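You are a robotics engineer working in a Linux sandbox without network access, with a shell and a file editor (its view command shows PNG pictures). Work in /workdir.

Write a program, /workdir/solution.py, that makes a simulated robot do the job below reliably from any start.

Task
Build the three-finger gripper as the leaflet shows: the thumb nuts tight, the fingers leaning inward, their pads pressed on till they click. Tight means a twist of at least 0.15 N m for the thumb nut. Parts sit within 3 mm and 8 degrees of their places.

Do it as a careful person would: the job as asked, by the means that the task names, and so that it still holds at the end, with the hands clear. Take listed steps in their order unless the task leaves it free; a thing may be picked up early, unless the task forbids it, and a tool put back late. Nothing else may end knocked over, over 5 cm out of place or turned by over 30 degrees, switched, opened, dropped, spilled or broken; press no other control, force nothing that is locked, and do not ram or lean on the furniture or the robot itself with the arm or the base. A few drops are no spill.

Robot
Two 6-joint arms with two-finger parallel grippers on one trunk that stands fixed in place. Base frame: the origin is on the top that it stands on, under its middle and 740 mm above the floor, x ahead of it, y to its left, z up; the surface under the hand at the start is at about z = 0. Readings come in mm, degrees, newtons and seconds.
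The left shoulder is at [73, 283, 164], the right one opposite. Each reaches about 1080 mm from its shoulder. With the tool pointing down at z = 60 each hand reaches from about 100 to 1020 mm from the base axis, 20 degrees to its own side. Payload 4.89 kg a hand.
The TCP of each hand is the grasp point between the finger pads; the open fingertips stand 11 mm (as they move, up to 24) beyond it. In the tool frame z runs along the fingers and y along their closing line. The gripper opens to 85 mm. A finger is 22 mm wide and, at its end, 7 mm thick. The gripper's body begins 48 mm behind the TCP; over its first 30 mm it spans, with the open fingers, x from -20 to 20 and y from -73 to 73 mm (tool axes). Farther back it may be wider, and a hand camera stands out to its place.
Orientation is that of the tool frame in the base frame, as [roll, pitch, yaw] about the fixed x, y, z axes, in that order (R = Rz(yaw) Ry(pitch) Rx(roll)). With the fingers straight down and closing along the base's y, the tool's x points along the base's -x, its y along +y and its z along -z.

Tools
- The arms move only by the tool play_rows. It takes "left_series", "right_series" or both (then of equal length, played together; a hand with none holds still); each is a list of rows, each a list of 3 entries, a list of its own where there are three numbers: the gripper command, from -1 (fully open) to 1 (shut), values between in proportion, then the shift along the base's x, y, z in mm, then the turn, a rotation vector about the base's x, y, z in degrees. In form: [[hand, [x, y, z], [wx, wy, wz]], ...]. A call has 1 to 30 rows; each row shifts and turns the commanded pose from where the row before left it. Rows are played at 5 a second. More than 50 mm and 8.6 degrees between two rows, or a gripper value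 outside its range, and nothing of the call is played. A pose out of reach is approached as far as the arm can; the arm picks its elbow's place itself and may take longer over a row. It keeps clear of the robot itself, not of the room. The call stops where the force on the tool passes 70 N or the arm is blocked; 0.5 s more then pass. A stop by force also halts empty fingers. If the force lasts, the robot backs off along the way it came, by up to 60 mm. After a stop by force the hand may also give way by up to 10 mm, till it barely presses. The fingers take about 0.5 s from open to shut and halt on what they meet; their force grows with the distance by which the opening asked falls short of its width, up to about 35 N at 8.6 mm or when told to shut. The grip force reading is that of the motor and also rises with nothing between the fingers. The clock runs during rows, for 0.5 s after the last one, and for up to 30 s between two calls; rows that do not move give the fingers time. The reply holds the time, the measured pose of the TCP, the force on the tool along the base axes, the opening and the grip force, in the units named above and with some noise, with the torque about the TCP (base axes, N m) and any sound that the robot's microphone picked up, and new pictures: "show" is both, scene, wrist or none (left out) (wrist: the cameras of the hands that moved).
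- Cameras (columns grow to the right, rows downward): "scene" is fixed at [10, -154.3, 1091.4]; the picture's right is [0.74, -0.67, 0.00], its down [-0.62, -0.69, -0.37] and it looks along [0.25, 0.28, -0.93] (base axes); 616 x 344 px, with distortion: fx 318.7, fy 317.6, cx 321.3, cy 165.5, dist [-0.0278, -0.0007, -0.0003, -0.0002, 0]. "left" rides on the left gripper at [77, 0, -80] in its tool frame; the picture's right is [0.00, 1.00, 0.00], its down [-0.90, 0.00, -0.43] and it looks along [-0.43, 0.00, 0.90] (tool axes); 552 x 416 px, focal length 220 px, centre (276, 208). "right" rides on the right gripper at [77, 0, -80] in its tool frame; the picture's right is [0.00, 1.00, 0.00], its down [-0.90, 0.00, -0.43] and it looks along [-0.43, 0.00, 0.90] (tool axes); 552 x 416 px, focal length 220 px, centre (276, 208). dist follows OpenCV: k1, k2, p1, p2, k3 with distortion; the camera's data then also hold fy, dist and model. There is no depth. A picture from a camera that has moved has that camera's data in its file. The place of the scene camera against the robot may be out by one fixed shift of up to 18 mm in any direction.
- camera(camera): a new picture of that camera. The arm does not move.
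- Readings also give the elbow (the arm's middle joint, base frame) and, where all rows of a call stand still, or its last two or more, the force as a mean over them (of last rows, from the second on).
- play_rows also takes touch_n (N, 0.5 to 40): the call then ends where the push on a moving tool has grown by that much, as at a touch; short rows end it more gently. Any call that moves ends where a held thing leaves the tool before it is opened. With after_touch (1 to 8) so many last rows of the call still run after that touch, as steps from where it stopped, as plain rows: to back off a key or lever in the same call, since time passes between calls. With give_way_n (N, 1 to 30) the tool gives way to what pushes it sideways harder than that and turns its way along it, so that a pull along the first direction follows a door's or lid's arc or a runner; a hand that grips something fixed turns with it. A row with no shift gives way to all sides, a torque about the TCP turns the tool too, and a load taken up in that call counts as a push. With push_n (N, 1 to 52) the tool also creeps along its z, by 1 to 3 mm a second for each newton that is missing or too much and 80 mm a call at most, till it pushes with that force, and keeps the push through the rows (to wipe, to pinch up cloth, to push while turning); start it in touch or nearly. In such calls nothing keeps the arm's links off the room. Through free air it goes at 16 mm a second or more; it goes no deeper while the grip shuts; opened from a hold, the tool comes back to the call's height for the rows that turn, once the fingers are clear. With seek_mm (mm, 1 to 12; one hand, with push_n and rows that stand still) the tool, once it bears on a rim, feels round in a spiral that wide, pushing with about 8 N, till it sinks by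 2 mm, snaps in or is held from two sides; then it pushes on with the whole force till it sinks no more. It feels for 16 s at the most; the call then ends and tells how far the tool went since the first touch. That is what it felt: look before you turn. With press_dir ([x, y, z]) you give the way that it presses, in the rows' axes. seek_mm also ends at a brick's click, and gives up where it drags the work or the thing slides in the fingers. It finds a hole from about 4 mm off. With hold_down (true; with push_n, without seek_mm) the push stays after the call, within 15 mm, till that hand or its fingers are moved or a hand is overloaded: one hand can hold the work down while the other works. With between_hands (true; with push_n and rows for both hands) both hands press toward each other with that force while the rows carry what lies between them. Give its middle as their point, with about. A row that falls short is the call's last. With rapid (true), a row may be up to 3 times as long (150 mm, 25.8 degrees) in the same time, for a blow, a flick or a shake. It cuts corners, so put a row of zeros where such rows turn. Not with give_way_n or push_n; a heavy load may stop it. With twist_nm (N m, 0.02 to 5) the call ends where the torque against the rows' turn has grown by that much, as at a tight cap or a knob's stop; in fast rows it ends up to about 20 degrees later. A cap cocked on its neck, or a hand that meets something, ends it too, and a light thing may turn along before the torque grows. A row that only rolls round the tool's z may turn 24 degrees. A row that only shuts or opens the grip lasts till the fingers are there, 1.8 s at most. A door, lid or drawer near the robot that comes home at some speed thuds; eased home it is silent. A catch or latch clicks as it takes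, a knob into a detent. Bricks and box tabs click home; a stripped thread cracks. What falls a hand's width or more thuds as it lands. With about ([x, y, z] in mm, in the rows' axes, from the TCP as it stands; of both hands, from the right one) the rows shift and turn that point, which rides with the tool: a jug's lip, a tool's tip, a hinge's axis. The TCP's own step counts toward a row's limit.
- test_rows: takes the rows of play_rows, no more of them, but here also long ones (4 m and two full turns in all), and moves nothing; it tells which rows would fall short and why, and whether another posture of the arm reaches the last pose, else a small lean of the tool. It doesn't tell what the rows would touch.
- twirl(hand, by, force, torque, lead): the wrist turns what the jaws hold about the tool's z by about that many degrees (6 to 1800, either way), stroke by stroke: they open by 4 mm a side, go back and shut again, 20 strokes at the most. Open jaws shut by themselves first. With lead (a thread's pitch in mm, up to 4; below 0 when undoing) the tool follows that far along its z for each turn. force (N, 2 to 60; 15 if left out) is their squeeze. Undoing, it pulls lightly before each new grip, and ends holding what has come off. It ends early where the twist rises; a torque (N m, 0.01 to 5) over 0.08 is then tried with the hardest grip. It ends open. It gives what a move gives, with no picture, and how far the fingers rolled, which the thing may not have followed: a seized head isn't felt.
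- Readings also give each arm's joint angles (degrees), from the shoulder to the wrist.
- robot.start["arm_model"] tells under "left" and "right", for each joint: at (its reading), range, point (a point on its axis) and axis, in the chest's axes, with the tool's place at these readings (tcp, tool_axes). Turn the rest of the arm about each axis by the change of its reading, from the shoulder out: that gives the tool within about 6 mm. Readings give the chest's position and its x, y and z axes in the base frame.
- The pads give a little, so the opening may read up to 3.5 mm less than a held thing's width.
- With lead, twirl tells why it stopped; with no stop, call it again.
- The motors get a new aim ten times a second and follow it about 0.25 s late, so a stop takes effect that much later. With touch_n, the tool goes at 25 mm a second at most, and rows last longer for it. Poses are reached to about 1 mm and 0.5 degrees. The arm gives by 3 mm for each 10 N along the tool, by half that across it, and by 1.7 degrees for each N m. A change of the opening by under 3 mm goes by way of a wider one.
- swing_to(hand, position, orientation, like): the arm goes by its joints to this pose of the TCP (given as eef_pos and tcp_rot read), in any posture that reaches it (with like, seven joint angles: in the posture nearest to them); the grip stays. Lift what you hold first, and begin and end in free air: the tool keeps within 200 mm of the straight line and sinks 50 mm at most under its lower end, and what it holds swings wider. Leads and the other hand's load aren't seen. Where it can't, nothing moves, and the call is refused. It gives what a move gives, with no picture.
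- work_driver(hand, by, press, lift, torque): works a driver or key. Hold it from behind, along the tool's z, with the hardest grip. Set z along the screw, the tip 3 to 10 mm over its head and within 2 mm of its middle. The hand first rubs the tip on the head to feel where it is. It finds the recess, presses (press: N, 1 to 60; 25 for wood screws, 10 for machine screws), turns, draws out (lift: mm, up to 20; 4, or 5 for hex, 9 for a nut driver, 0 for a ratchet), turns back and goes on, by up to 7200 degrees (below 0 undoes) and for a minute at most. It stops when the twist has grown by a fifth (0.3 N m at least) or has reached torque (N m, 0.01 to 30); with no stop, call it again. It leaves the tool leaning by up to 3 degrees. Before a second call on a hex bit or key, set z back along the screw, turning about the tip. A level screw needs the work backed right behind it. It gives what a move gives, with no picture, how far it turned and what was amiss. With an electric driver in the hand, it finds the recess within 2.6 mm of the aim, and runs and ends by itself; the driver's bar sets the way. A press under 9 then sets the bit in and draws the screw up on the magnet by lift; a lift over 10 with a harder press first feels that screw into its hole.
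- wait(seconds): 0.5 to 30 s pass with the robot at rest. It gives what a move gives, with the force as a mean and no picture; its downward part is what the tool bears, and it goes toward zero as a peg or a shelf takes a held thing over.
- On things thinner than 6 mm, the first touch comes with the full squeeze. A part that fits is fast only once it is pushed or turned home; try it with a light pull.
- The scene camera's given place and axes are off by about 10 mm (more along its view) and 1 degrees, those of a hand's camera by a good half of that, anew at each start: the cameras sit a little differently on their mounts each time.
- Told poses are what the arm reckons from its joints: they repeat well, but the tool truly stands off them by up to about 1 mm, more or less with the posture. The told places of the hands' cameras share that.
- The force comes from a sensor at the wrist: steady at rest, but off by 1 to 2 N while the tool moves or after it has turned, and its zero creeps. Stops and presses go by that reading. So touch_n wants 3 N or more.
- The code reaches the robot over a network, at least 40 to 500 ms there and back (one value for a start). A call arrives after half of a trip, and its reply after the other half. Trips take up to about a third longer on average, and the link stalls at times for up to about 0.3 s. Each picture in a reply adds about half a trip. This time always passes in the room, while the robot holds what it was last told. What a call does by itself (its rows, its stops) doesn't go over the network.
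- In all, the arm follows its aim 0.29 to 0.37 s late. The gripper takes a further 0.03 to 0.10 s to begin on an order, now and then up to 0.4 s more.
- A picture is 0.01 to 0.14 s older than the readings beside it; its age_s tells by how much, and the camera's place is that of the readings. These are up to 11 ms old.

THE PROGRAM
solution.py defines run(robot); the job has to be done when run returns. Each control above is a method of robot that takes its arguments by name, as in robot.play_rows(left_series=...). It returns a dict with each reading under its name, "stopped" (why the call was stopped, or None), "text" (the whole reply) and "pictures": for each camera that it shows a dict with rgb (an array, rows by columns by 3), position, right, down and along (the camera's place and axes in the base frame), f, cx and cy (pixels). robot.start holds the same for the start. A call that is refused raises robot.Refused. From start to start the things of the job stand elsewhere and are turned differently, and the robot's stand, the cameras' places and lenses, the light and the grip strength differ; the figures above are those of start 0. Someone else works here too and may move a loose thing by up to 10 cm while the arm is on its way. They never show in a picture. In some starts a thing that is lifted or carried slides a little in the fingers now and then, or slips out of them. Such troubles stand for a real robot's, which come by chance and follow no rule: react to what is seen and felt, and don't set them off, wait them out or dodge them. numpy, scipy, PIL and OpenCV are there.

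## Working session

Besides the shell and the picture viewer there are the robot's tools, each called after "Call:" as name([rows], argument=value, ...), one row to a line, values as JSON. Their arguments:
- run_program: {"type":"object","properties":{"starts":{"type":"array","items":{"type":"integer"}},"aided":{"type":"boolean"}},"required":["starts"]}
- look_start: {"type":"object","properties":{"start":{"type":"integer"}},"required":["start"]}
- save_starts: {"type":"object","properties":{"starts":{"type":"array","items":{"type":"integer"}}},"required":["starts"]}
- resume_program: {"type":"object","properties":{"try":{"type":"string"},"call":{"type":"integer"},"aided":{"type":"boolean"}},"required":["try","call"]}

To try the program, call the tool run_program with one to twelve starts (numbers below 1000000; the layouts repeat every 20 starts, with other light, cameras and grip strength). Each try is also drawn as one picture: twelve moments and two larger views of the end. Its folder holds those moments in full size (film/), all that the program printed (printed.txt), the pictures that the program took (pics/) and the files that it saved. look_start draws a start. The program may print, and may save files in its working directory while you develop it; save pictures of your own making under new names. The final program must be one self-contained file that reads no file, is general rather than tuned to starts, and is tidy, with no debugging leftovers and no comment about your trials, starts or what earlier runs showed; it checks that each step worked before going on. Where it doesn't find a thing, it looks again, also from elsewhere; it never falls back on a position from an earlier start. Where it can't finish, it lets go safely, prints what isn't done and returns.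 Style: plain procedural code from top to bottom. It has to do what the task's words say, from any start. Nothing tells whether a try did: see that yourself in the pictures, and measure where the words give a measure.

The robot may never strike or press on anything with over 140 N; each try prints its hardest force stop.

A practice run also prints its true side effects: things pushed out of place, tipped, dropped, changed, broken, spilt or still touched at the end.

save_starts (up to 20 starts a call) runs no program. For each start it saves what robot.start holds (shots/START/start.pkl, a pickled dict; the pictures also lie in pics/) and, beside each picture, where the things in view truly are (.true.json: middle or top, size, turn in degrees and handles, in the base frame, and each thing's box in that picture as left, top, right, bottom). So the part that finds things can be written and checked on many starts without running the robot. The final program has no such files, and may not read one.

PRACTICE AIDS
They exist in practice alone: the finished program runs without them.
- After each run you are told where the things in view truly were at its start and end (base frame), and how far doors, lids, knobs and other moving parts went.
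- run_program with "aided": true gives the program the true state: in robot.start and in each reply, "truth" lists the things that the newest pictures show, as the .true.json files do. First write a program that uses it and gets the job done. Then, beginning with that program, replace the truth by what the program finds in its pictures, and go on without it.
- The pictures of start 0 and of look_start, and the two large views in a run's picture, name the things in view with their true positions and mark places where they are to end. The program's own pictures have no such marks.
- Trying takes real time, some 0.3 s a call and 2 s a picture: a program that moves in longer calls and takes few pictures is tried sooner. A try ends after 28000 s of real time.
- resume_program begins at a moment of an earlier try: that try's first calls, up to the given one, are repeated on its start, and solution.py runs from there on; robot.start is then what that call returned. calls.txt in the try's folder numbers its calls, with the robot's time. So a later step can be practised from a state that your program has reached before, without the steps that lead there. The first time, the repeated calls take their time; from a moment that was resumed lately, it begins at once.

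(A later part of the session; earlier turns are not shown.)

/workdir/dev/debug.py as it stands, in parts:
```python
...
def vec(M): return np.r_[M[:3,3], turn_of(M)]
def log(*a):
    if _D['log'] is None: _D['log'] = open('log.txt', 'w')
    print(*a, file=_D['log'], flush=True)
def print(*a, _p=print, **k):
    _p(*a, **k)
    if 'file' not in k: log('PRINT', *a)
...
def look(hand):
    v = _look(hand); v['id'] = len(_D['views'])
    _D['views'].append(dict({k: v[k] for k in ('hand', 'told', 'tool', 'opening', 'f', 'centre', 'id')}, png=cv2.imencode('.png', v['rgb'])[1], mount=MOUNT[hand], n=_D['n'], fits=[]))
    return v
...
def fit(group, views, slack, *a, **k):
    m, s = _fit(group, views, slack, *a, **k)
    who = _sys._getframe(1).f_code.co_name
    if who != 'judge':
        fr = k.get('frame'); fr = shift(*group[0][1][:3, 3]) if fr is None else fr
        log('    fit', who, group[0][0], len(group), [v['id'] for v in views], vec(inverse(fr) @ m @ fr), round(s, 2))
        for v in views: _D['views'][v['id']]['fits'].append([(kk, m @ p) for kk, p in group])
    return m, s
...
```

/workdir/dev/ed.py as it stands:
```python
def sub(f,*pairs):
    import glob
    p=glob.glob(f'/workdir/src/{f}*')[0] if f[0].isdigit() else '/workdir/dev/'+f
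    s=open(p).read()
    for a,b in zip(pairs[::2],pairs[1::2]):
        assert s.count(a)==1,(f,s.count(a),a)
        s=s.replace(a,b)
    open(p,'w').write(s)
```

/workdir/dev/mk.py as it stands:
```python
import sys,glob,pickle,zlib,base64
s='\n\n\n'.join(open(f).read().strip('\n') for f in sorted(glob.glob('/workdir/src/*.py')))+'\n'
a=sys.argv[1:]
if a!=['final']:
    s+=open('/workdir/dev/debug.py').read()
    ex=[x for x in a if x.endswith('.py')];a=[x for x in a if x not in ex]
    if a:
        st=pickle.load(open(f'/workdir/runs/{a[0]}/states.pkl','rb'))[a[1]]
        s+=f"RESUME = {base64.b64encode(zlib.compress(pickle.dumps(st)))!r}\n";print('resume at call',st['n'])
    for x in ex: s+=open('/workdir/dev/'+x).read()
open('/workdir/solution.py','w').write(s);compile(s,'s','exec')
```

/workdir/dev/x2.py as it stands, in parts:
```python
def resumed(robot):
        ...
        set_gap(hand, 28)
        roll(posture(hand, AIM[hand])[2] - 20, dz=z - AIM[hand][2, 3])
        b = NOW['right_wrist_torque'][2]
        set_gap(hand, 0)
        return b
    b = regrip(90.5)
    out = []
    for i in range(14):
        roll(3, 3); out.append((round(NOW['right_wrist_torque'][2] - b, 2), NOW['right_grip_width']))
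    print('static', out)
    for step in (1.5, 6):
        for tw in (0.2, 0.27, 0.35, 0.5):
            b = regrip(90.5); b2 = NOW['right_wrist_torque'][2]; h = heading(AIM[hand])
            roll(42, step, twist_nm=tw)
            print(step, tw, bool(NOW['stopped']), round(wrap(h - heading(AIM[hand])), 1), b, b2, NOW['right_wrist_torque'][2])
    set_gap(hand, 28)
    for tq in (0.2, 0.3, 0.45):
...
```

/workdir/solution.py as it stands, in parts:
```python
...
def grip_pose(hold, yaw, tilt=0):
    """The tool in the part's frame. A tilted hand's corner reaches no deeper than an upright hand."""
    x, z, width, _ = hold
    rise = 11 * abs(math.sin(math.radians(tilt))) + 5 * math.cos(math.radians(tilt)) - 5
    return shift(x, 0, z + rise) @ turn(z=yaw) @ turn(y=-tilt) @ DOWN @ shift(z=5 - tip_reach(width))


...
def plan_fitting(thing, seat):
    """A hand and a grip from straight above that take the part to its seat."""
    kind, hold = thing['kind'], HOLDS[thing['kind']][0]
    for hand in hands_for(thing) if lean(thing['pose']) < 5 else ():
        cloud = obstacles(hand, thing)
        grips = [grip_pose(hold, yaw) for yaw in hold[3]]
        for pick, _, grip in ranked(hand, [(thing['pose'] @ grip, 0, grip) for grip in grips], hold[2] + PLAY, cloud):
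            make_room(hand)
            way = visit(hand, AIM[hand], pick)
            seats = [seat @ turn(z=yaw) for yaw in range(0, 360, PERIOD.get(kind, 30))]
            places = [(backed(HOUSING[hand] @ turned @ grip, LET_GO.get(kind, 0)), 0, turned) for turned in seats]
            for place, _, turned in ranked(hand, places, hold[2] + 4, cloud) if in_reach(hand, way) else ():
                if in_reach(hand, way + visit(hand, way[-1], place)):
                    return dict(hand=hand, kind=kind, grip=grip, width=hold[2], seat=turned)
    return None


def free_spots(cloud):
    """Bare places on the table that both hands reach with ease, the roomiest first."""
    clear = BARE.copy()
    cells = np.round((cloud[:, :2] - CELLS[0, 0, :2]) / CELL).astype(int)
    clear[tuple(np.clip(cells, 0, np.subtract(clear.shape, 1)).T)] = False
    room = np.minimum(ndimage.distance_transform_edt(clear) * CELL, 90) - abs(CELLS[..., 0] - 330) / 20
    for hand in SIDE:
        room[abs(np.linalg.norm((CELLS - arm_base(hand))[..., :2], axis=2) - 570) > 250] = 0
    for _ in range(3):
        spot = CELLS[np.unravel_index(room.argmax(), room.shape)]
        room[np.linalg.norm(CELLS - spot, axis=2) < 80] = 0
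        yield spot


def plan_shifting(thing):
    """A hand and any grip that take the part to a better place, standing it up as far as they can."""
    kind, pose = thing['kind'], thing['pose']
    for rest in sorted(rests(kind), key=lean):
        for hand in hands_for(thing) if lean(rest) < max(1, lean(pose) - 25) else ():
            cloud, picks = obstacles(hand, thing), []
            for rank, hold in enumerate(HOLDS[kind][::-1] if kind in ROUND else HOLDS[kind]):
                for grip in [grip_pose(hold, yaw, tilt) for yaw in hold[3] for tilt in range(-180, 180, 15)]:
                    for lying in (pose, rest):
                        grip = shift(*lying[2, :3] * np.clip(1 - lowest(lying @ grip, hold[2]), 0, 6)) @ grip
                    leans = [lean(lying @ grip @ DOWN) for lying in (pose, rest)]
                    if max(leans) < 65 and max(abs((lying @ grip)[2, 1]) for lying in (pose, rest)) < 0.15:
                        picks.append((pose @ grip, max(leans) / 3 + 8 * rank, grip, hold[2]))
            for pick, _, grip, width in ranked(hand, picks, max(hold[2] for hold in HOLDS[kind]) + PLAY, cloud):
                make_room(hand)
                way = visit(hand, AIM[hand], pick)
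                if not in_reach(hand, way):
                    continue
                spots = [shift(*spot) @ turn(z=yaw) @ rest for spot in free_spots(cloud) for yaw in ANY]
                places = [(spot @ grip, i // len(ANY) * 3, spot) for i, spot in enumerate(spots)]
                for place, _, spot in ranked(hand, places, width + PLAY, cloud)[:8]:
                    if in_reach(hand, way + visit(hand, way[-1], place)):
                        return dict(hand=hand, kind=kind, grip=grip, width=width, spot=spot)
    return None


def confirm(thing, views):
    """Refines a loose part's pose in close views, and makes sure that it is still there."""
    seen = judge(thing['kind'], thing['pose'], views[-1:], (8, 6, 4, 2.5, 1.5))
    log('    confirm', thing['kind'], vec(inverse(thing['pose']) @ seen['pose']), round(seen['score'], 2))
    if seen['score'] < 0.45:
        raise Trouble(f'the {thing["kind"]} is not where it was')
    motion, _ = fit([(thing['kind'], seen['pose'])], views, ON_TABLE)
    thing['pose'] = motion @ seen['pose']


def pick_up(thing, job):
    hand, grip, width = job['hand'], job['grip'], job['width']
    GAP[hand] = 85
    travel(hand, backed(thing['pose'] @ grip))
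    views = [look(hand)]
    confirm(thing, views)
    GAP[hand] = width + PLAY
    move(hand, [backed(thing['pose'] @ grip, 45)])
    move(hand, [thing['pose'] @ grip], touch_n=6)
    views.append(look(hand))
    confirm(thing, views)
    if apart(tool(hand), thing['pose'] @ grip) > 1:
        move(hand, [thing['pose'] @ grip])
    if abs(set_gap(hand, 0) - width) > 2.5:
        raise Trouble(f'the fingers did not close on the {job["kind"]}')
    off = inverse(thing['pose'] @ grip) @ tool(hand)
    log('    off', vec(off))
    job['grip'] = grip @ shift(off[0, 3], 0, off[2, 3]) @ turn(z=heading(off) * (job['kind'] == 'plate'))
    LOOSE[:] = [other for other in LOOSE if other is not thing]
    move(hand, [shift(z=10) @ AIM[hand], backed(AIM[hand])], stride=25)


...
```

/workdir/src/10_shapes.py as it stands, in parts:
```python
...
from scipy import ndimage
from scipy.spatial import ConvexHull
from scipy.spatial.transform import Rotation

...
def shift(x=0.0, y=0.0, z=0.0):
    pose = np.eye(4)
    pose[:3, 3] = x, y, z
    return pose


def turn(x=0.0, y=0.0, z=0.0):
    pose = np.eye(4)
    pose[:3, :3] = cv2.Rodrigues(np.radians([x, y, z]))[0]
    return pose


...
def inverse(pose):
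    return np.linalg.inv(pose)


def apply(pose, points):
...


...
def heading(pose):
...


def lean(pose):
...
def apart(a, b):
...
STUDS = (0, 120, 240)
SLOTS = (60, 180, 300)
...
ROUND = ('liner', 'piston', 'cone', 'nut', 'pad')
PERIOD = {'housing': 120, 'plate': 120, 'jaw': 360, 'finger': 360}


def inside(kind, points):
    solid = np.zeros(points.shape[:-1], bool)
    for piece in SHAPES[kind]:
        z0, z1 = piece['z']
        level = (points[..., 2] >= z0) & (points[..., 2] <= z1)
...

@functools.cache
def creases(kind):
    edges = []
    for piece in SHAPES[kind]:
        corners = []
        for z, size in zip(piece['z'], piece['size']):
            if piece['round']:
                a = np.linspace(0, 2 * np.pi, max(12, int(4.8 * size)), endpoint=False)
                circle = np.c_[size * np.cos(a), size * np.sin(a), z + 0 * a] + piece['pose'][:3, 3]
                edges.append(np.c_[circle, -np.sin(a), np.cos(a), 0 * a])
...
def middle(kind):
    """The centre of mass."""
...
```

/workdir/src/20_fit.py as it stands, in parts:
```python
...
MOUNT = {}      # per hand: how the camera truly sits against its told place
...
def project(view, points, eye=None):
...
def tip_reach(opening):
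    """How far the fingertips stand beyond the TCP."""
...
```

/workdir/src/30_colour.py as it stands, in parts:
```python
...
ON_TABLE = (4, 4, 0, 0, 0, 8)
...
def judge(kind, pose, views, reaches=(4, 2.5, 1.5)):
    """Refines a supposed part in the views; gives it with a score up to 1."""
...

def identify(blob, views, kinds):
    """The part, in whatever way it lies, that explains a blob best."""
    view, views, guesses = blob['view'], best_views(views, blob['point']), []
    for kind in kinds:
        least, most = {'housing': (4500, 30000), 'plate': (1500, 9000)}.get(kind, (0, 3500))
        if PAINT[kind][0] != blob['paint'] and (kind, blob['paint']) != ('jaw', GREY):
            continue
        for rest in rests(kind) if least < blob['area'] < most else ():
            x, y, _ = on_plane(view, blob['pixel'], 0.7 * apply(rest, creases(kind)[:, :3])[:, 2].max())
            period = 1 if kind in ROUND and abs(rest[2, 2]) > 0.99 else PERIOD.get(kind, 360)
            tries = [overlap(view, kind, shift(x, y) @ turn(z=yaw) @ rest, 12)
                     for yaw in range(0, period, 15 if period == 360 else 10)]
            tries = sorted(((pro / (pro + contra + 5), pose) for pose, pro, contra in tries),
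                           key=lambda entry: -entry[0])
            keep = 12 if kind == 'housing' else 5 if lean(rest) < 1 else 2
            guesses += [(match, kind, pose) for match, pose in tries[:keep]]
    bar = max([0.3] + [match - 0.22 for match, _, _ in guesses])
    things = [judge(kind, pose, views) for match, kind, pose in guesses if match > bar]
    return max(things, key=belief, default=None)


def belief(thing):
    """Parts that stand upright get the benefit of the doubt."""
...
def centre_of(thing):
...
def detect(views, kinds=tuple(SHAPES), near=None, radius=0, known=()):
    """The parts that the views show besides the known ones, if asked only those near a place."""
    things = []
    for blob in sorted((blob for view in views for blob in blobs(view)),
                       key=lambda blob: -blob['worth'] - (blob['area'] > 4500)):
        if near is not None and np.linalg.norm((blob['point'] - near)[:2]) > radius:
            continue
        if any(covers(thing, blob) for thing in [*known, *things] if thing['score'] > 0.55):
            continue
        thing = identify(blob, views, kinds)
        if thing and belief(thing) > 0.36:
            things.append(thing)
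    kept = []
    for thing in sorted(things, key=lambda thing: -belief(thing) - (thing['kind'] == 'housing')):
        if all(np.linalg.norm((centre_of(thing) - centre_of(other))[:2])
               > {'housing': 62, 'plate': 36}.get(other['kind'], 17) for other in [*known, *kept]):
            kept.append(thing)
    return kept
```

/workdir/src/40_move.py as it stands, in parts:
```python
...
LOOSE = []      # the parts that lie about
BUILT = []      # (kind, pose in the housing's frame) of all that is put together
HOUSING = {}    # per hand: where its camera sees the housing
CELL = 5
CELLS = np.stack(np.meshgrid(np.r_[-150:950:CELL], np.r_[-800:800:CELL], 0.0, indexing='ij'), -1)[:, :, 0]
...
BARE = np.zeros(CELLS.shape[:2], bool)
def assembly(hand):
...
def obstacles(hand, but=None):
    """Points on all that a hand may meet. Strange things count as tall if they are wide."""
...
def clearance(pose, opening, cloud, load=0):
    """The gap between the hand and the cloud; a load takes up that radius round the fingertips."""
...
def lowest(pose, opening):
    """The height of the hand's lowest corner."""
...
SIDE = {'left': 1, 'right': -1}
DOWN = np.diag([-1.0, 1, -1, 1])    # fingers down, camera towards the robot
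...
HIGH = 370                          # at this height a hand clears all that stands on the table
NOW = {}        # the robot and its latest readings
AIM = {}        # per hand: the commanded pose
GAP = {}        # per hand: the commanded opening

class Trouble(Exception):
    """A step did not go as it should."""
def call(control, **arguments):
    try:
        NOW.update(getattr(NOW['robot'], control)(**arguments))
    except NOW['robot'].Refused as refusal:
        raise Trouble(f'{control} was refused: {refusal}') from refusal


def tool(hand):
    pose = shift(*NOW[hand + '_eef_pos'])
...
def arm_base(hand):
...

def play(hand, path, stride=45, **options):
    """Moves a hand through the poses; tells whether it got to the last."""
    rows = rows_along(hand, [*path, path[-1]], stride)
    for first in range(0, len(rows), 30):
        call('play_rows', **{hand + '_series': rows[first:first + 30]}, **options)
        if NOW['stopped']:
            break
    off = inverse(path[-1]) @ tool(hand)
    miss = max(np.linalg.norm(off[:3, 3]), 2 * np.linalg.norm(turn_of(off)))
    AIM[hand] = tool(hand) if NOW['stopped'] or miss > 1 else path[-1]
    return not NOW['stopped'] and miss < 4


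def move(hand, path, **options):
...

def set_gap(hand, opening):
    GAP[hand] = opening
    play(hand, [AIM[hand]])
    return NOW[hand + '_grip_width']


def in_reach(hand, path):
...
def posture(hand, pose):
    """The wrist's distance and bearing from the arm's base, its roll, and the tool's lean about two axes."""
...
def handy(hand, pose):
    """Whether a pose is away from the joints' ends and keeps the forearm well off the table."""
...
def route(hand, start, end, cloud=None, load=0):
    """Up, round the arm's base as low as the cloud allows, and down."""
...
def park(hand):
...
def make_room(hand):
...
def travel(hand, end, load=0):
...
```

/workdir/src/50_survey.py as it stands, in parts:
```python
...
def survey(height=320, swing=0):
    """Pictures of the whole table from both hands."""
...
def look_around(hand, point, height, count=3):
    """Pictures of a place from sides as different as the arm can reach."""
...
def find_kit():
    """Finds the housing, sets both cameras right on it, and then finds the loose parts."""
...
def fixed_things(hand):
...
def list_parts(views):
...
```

```bash
cd /workdir; python3 - <<'E'
import sys; sys.path.insert(0,'dev')
from ed import sub
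s=open('src/10_shapes.py').read()
i=s.index('@functools.cache\ndef rests')
s=s[:i]+'''@functools.cache
def rests(kind):
    """The poses in which the part can lie on a table, its middle over the origin; upright first."""
    poses = []
    for about_x, about_y in [(0, 0), *FALLEN[kind]]:
        pose = turn(about_x, about_y) @ shift(*-middle(kind))
        poses.append(shift(z=-apply(pose, creases(kind)[:, :3])[:, 2].min()) @ pose)
    return poses
'''
s=s.replace("from scipy.spatial import ConvexHull\n","")
s=s.replace("'jaw': 360, 'finger': 360}\n","""'jaw': 360, 'finger': 360}
# The turns about x or y after which a part can lie still other than upright.
FALLEN = {'housing': [], 'liner': [(0, 90)], 'piston': [(0, 90), (0, 109)], 'cone': [(0, 106), (0, 180)],
          'jaw': [(90, 0), (-90, 0), (0, 90), (0, -90), (0, -136)], 'plate': [(0, 180)],
          'nut': [(0, 90), (0, 53), (0, 180)], 'pad': [(0, 90), (0, 180)],
          'finger': [(94, 0), (-94, 0), (0, 74), (0, -121)]}
""")
open('src/10_shapes.py','w').write(s)
sub('30','''def identify(blob, views, kinds):
    """The part, in whatever way it lies, that explains a blob best."""''','''def identify(blob, views, kinds, ways):
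    """The part that explains a blob best; ways picks from its resting poses."""''',
"for rest in rests(kind) if","for rest in rests(kind)[ways] if",
"    return max(things, key=belief, default=None)","    return sorted(things, key=belief)[-1:]",
'''        thing = identify(blob, views, kinds)
        if thing and belief(thing) > 0.36:
            things.append(thing)
''','''        guesses = identify(blob, views, kinds, slice(1))
        if not guesses or guesses[0]['score'] < 0.72:
            guesses += identify(blob, views, kinds, slice(1, None))
        things += [thing for thing in guesses if belief(thing) > 0.36]
''')
sub('40',"def play(hand, path, stride=45, **options):","def play(hand, path, stride=45, swing=8.4, **options):","[*path, path[-1]], stride)","[*path, path[-1]], stride, swing)",
"        NOW.update(getattr(NOW['robot'], control)(**arguments))\n","        reply = getattr(NOW['robot'], control)(**arguments)\n",
"{refusal}') from refusal\n","{refusal}') from refusal\n    NOW.update(reply)\n    HEARD.append(str(reply.get('heard', '')))\n",
"GAP = {}  ","HEARD = []      # the sounds since it was last cleared\nGAP = {}  ",
"def set_gap(",'''def settle(hand, pose):
    """Comes at a pose again and again until the hand stands right on it."""
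    move(hand, [pose])
    for _ in range(5):
        off = tool(hand)[:3, 3] - pose[:3, 3]
        if math.hypot(*off[:2]) < 0.33:
            return
        AIM[hand] = shift(*0.5 * off) @ AIM[hand]
        move(hand, [shift(2.5, 0) @ pose, shift(0, 2.5) @ pose, pose])


def set_gap(''')
E
cat > src/60_handle.py <<'E'
# ---------------------------------------------------------------- choosing a grip

ANY, FLAT = range(0, 360, 30), (0, 180)
# Per kind: where it can be gripped, as (x, z, width, yaws of the hand). The first serves to fit it.
HOLDS = {'liner': [(0, 25, 43.6, ANY), (0, 12, 43.6, ANY)],
         'piston': [(0, 42, 9.8, ANY), (0, 21, 16, ANY)],
         'cone': [(0, 17.5, 20, ANY)],
         'jaw': [(9.6, 21, 9.8, FLAT), (9.6, 20, 12, (90, 270))],
         'plate': [(0, 12, 28.8, ANY)],
         'nut': [(0, 14, 20.4, ANY), (0, 8, 20.4, ANY)],
         'finger': [(0, 10, 18, FLAT), (14, 49, 6, ANY)],
         'pad': [(0, 11, 16.8, ANY), (0, 7.5, 16.8, ANY)]}
PLAY = 16       # by how much the fingers open wider than what they are to grip
STANDOFF = 70   # from how far a grasp is looked at
LOAD = {'plate': 58, 'piston': 45, 'finger': 45}    # the room that the larger parts take in the hand
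SHORT = {'liner': 21.5, 'nut': 6}   # these are brought only so near their seats; then they slide or are screwed


def grip_pose(hold, yaw, tilt=0):
    """The tool in the part's frame. A tilted hand's corner reaches no deeper than an upright hand."""
    x, z, width, _ = hold
    rise = 11 * abs(math.sin(math.radians(tilt))) + 5 * math.cos(math.radians(tilt)) - 5
    return shift(x, 0, z + rise) @ turn(z=yaw) @ turn(y=-tilt) @ DOWN @ shift(z=5 - tip_reach(width))


def backed(pose, by=STANDOFF):
    return pose @ shift(z=-by)


def visit(hand, start, pose):
    return route(hand, start, backed(pose)) + [pose, backed(pose)]


def ranked(hand, choices, cloud):
    """Of (tool pose, opening, cost, detail), those that are free: first the cheap, roomy and easy ones."""
    rated = []
    for pose, opening, cost, detail in choices:
        if handy(hand, pose) and lowest(pose, opening) > 0.5:
            room = min(clearance(pose, opening, cloud), clearance(backed(pose), 85, cloud))
            if room > 0:
                rated.append((cost - min(room, 20) + abs(posture(hand, pose)[2]) / 40, len(rated), pose, detail))
    return [entry[2:] for entry in sorted(rated)]


def hands_for(thing):
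    return sorted(SIDE, key=lambda hand: -SIDE[hand] * thing['pose'][1, 3])


def plan_fitting(thing, seat):
    """A hand and a grip from straight above that take the part to its seat."""
    kind, hold = thing['kind'], HOLDS[thing['kind']][0]
    grips, width = [grip_pose(hold, yaw) for yaw in hold[3]], hold[2]
    seats = [seat @ turn(z=yaw) for yaw in range(0, 360, PERIOD.get(kind, 30))]
    for hand in hands_for(thing) if lean(thing['pose']) < 5 else ():
        cloud = obstacles(hand, thing)
        for pick, grip in ranked(hand, [(thing['pose'] @ grip, width + PLAY, 0, grip) for grip in grips], cloud):
            make_room(hand)
            way = visit(hand, AIM[hand], pick)
            places = [(backed(HOUSING[hand] @ turned @ grip, SHORT.get(kind, 0)), width + 4, 0, turned)
                      for turned in seats]
            for place, turned in ranked(hand, places, cloud) if in_reach(hand, way) else ():
                if in_reach(hand, way + visit(hand, way[-1], place)):
                    return dict(hand=hand, kind=kind, grip=grip, width=width, seat=turned, rest=rests(kind)[0])
    return None


def free_spots(cloud):
    """Bare places on the table that both hands reach with ease, the roomiest first."""
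    clear = BARE.copy()
    cells = np.round((cloud[:, :2] - CELLS[0, 0, :2]) / CELL).astype(int)
    clear[tuple(np.clip(cells, 0, np.subtract(clear.shape, 1)).T)] = False
    room = np.minimum(ndimage.distance_transform_edt(clear) * CELL, 80)
    room -= np.linalg.norm((CELLS - [330, 0, 0]) / [20, 40, 1], axis=2)
    for hand in SIDE:
        room[abs(np.linalg.norm((CELLS - arm_base(hand))[..., :2], axis=2) - 570) > 250] = -99
    for _ in range(3):
        spot = CELLS[np.unravel_index(room.argmax(), room.shape)]
        room[np.linalg.norm(CELLS - spot, axis=2) < 80] = -99
        yield spot


def find_spot(job, cloud, way=()):
    """A free place where the hand can set its part down after going that way."""
    hand, start = job['hand'], way[-1] if way else AIM[job['hand']]
    spots = [shift(*spot) @ turn(z=yaw) @ job['rest'] for spot in free_spots(cloud) for yaw in ANY]
    places = [(spot @ job['grip'], job['width'] + PLAY, i // len(ANY) * 3, spot) for i, spot in enumerate(spots)]
    for place, spot in ranked(hand, places, cloud)[:10]:
        if in_reach(hand, [*way, *visit(hand, start, place)]):
            return spot
    return None


def shifting_grips(kind, pose, rest):
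    """The grips that suit a part both as it lies and as it is to lie, as choices for ranked."""
    for rank, hold in enumerate(HOLDS[kind][::-1] if kind in ROUND else HOLDS[kind]):
        for grip in [grip_pose(hold, yaw, tilt) for yaw in hold[3] for tilt in range(-180, 180, 15)]:
            for lying in (pose, rest):
                grip = shift(*lying[2, :3] * np.clip(1 - lowest(lying @ grip, hold[2]), 0, 6)) @ grip
            slant = max(lean(lying @ grip @ DOWN) for lying in (pose, rest))
            if slant < 65 and max(abs((lying @ grip)[2, 1]) for lying in (pose, rest)) < 0.15:
                yield pose @ grip, hold[2] + PLAY, slant / 3 + 8 * rank, (grip, hold[2])


def plan_shifting(thing):
    """A hand and any grip that take the part to a better place, standing it up as far as they can."""
    kind, pose = thing['kind'], thing['pose']
    for rest in sorted(rests(kind), key=lean):
        for hand in hands_for(thing) if lean(rest) < max(1, lean(pose) - 25) else ():
            cloud = obstacles(hand, thing)
            for pick, (grip, width) in ranked(hand, shifting_grips(kind, pose, rest), cloud):
                make_room(hand)
                job, way = dict(hand=hand, kind=kind, grip=grip, width=width, rest=rest), visit(hand, AIM[hand], pick)
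                if in_reach(hand, way) and find_spot(job, cloud, way) is not None:
                    return job
    return None


# ---------------------------------------------------------------- picking up and setting down

def confirm(thing, views, least):
    """Refines a loose part's pose in close views, and makes sure that it is still there."""
    seen = judge(thing['kind'], thing['pose'], views[-1:], (8, 6, 4, 2.5, 1.5))
    log('    confirm', thing['kind'], len(views), vec(inverse(thing['pose']) @ seen['pose']), round(seen['score'], 2))
    if seen['score'] < least:
        raise Trouble(f'the {thing["kind"]} is not where it was')
    thing['pose'] = judge(thing['kind'], seen['pose'], views)['pose']


def holds(job):
    return GAP[job['hand']] == 0 and abs(NOW[job['hand'] + '_grip_width'] - job['width']) < 2.5


def pick_up(thing, job):
    hand, grip = job['hand'], job['grip']
    GAP[hand] = 85
    travel(hand, backed(thing['pose'] @ grip))
    LOOSE[:] = [other for other in LOOSE if other is not thing]
    views = [look(hand)]
    confirm(thing, views, 0.5)
    GAP[hand] = job['width'] + PLAY
    move(hand, [backed(thing['pose'] @ grip, 50)])
    move(hand, [thing['pose'] @ grip], touch_n=6)
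    confirm(thing, views + [look(hand)], 0.35)
    if apart(tool(hand), thing['pose'] @ grip) > 1:
        move(hand, [thing['pose'] @ grip])
    set_gap(hand, 0)
    if not holds(job):
        raise Trouble(f'the fingers did not close on the {job["kind"]}')
    off = inverse(thing['pose'] @ grip) @ tool(hand)
    job['grip'] = grip @ shift(off[0, 3], 0, off[2, 3]) @ turn(z=heading(off) * (job['kind'] == 'plate'))
    move(hand, [shift(z=8) @ AIM[hand], backed(AIM[hand])], stride=25)


def held_pose(job, view):
    """Where the view shows the part in the fingers, and whether that is where they took it."""
    if not holds(job):
        raise Trouble(f'the {job["kind"]} slipped out of the fingers')
    kind, pose = job['kind'], view['tool'] @ inverse(job['grip'])
    frame = view['tool'] @ shift(z=tip_reach(job['width']) - 5)
    fit([(kind, pose)], [view], (3, 0.5, 3, 0, 5, 2), (8, 5, 3, 2, 1.5), frame=frame)  # log(
    motion, share = fit([(kind, pose)], [view], (3, 0.5, 0, 0, 0, 2 * (kind == 'plate')), (8, 5, 3, 2, 1.5), frame=frame)
    pixels = project(view, apply(motion @ pose, creases(kind)[:, :3]))
    cv2.fillConvexPoly(view['free'], cv2.convexHull(np.round(pixels).astype(np.int32)), 0)
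    return motion @ pose, share > 0.4 and apart(motion @ frame, frame) < 2


def set_down(job):
    """Puts the part that the hand holds on a free place on the table."""
    hand, kind, spot = job['hand'], job['kind'], find_spot(job, obstacles(job['hand']))
    if spot is None:
        raise Trouble(f'there is no room to set the {kind} down')
    place = spot @ job['grip']
    travel(hand, backed(place), LOAD.get(kind, 32))
    move(hand, [shift(z=20) @ place])
    play(hand, [shift(z=-10) @ place], stride=2, touch_n=3)
    set_gap(hand, job['width'] + PLAY)
    move(hand, [backed(shift(z=2) @ AIM[hand])], stride=25)
    LOOSE.append(dict(kind=kind, pose=spot, score=1.0))


def let_go(hand):
    """Opens the fingers a little and takes them out from among the parts."""
    set_gap(hand, min(85, NOW[hand + '_grip_width'] + 7))
    if AIM[hand][2, 3] < 150:
        play(hand, [backed(AIM[hand])], stride=20)
    GAP[hand] = 85
E
cat > src/70_build.py <<'E'
# ---------------------------------------------------------------- putting it together

STEPS = ([('liner', shift(z=12)), ('piston', shift(z=12)), ('cone', shift(z=40))]
         + [('jaw', turn(z=a) @ shift(34.4, 0, 40)) for a in SLOTS] + [('plate', shift(z=52))]
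         + [('nut', turn(z=a) @ shift(44, 0, 57)) for a in STUDS]
         + [('finger', turn(z=a) @ shift(44, 0, 58.5) @ turn(z=180)) for a in SLOTS]
         + [('pad', turn(z=a) @ shift(30, 0, 101.5)) for a in SLOTS])
# How far over its seat a part first meets the others.
ENTRY = {'liner': 40, 'piston': 40, 'cone': 25, 'jaw': 12, 'plate': 20, 'nut': 12, 'finger': 14, 'pad': 9}
BEARER = {'cone': 'piston', 'finger': 'jaw', 'pad': 'finger'}     # these have some play in their own seats
PROBES = [np.eye(4)] * 2 + [turn(z=137 * i) @ shift(0.6 + 0.1 * i) @ turn(z=(i % 3 - 1) * 0.8 - 137 * i)
                            for i in range(12)]
TIGHT = 0.2     # N m


def follow_housing(hand, views):
    """The housing stands free and creeps as it is worked on."""
    for reaches in ((6, 4, 2.5, 1.5), (20, 16, 12, 8, 6, 4, 2.5, 1.5)):
        motion, share = fit(assembly(hand), views, ON_TABLE, reaches)
        if share > 0.5:
            for side in SIDE:
                HOUSING[side] = motion @ HOUSING[side]
            return
    raise Trouble('the housing is not where it was')


def take_aim(job, views):
    """The tool's pose that brings the held part onto its seat, from a new view and the earlier ones."""
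    hand, kind = job['hand'], job['kind']
    views.append(look(hand))
    held, firm = held_pose(job, views[-1])
    if not firm:
        raise Trouble(f'the {kind} slid in the fingers')
    follow_housing(hand, views[-1:])
    seat = HOUSING[hand] @ job['seat']
    if kind in BEARER:
        parts = sorted(assembly(hand), key=lambda part: (part[0] != BEARER[kind], apart(part[1], seat)))
        motion, _ = fit(parts[:1], views, (1, 1, 0, *[kind == 'pad'] * 2, 1), others=parts[1:])
        seat = shift(*np.clip((motion @ seat - seat)[:2, 3], -2, 2)) @ seat
    return seat @ inverse(held) @ views[-1]['tool']


def clicked():
    return any(word in sound for sound in HEARD for word in ('snap', 'click'))


def lower(job, place):
    """Lowers the held part by touch, feeling for the way in if need be; tells whether it went in."""
    hand, kind = job['hand'], job['kind']
    goal = backed(place, SHORT.get(kind, 0))
    settle(hand, backed(place, ENTRY[kind] + 3))
    play(hand, [backed(goal, 0 if kind == 'liner' else -4)], stride=2.5, touch_n=4)
    log('    INSERT', kind, vec(inverse(goal) @ tool(hand)))
    if kind == 'pad':
        for force in (12, 25):
            if not clicked() and tool(hand)[2, 3] < goal[2, 3] + 6:
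                play(hand, [backed(goal, -12)], stride=2, touch_n=force)
        return clicked()
    if tool(hand)[2, 3] > goal[2, 3] + 2.5:
        play(hand, [AIM[hand]], push_n=10, seek_mm=2.5)
        AIM[hand] = tool(hand)
        log('    SEEK', kind, vec(inverse(goal) @ tool(hand)))
    return tool(hand)[2, 3] < goal[2, 3] + 2.5


def insert(job):
    hand, kind = job['hand'], job['kind']
    travel(hand, backed(HOUSING[hand] @ job['seat'] @ job['grip'], ENTRY[kind] + 40), LOAD.get(kind, 32))
    views = []
    place = take_aim(job, views)
    HEARD.clear()
    for probe in PROBES[:None if kind == 'pad' else 6]:
        move(hand, [backed(place, ENTRY[kind] + 12)])
        place = take_aim(job, views) @ probe
        if lower(job, place):
            return
        views = []
        move(hand, [backed(AIM[hand], 5)])
    raise Trouble(f'the {kind} would not go in')


def rolled(hand, pose, roll):
    """The way from the hand's aim to an upright pose's place with the wrist at that roll."""
    by = posture(hand, AIM[hand])[2] - roll
    start = shift(*pose[:3, 3]) @ turn(z=heading(AIM[hand] @ DOWN)) @ DOWN
    return [start @ turn(z=by * share) for share in (0.5, 1)]


def tighten(job):
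    """Runs the nut down its stud stroke by stroke, until it bears the twist that counts as tight."""
    hand, width = job['hand'], job['width']
    seated, cloud = HOUSING[hand] @ job['seat'] @ grip_pose(HOLDS['nut'][0], 0), obstacles(hand)
    cloud = cloud[np.linalg.norm(cloud[:, :2] - HOUSING[hand][:2, 3], axis=1) > 60]
    ends = []
    for side in (1, -1):
        roll = posture(hand, AIM[hand])[2]
        while side * roll < 115:
            way = rolled(hand, seated, roll + 20 * side)
            if clearance(way[-1], width + 7, cloud) < 5 or not in_reach(hand, way):
                break
            roll += 20 * side
        ends.append(roll)
    first, last = ends
    turned = posture(hand, AIM[hand])[2] - last
    play(hand, rolled(hand, backed(AIM[hand], -1), last), swing=23, twist_nm=0.35)
    for _ in range(int(4500 / max(first - last, 60))):
        pose = backed(seated, max(0, SHORT['nut'] - turned / 360 - 1))
        set_gap(hand, width + 7)
        move(hand, rolled(hand, pose, first), swing=23)
        down = turned > 360 * SHORT['nut']
        if set_gap(hand, 0 if down else width - 4) < width - 2:
            raise Trouble('the nut came off its stud')
        if down:
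            play(hand, rolled(hand, pose, first - 45), swing=4, twist_nm=TIGHT)
            if 'torque' in (NOW['stopped'] or ''):
                play(hand, rolled(hand, pose, max(last, posture(hand, AIM[hand])[2] - 35)), swing=4, twist_nm=0.5)
                return
        play(hand, rolled(hand, backed(pose, -0.5), last), swing=23, twist_nm=0.35)
        turned += first - posture(hand, AIM[hand])[2] + 40 * bool(NOW['stopped'])
    raise Trouble('the nut would not come tight')


def check_seat(job):
    """Lets go of the fitted part and makes sure by eye that it sits in its place."""
    hand, kind = job['hand'], job['kind']
    let_go(hand)
    view = look(hand)
    follow_housing(hand, [view])
    seat = HOUSING[hand] @ job['seat']
    motion, share = fit([(kind, seat)], [view], ON_TABLE, others=assembly(hand))
    log('    SEATED', kind, round(apart(motion @ seat, seat), 2), round(share, 2))


def search(hand, point):
    views = look_around(hand, point, 190, 2)
    LOOSE[:] = [thing for thing in LOOSE if np.linalg.norm((centre_of(thing) - point)[:2]) > 140]
    LOOSE.extend(detect(views, list(HOLDS), point, 250, LOOSE + fixed_things(hand)))
    log('  SEARCH', [(t['kind'], vec(t['pose']), round(t['score'], 2)) for t in LOOSE])


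def choose(kind, seat):
    """A loose part of that kind and a plan for it; looks the table over again if none is known."""
    for height, swing, least in ((0, 0, 0.5), (250, 0, 0.42), (210, 40, 0.36), (210, -40, 0.36)):
        if height:
            list_parts(survey(height, swing))
        for thing in sorted(LOOSE, key=belief, reverse=True):
            if thing['kind'] == kind and thing['score'] > least:
                job = plan_fitting(thing, seat) or plan_shifting(thing)
                if job:
                    log('  JOB', kind, job['hand'], 'seat' in job, vec(thing['pose']), posture(job['hand'], thing['pose'] @ job['grip']))
                    return thing, job
    return None, None


def install(kind, seat):
    """Fetches a part of that kind and fits it, beginning anew after each mishap."""
    job = None
    for _ in range(12):
        try:
            if job and holds(job):
                move(job['hand'], [backed(AIM[job['hand']], 30)])
                set_down(job)
            elif job:
                point = tool(job['hand'])[:3, 3] * [1, 1, 0]
                let_go(job['hand'])
                search(job['hand'], point)
            thing, job = choose(kind, seat)
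            if not job:
                break
            pick_up(thing, job)
            if 'seat' not in job:
                continue
            insert(job)
            if kind == 'nut':
                tighten(job)
            check_seat(job)
            BUILT.append((kind, job['seat']))
            return
        except Trouble as trouble:
            print(f'Trying again: {trouble}.')
    raise Trouble(f'no {kind} could be fitted')


def build():
    for kind, seat in STEPS[len(BUILT) - 1:]:
        install(kind, seat)
    for hand in SIDE:
        park(hand)


def run(robot):
    NOW.update(robot.start, robot=robot)
    for hand in SIDE:
        AIM[hand], GAP[hand], MOUNT[hand] = tool(hand), 85, np.eye(4)
        move(hand, [shift(z=HIGH - AIM[hand][2, 3]) @ AIM[hand]])
    find_kit()
    build()
E
python3 dev/mk.py
```

```text
(no output)
```

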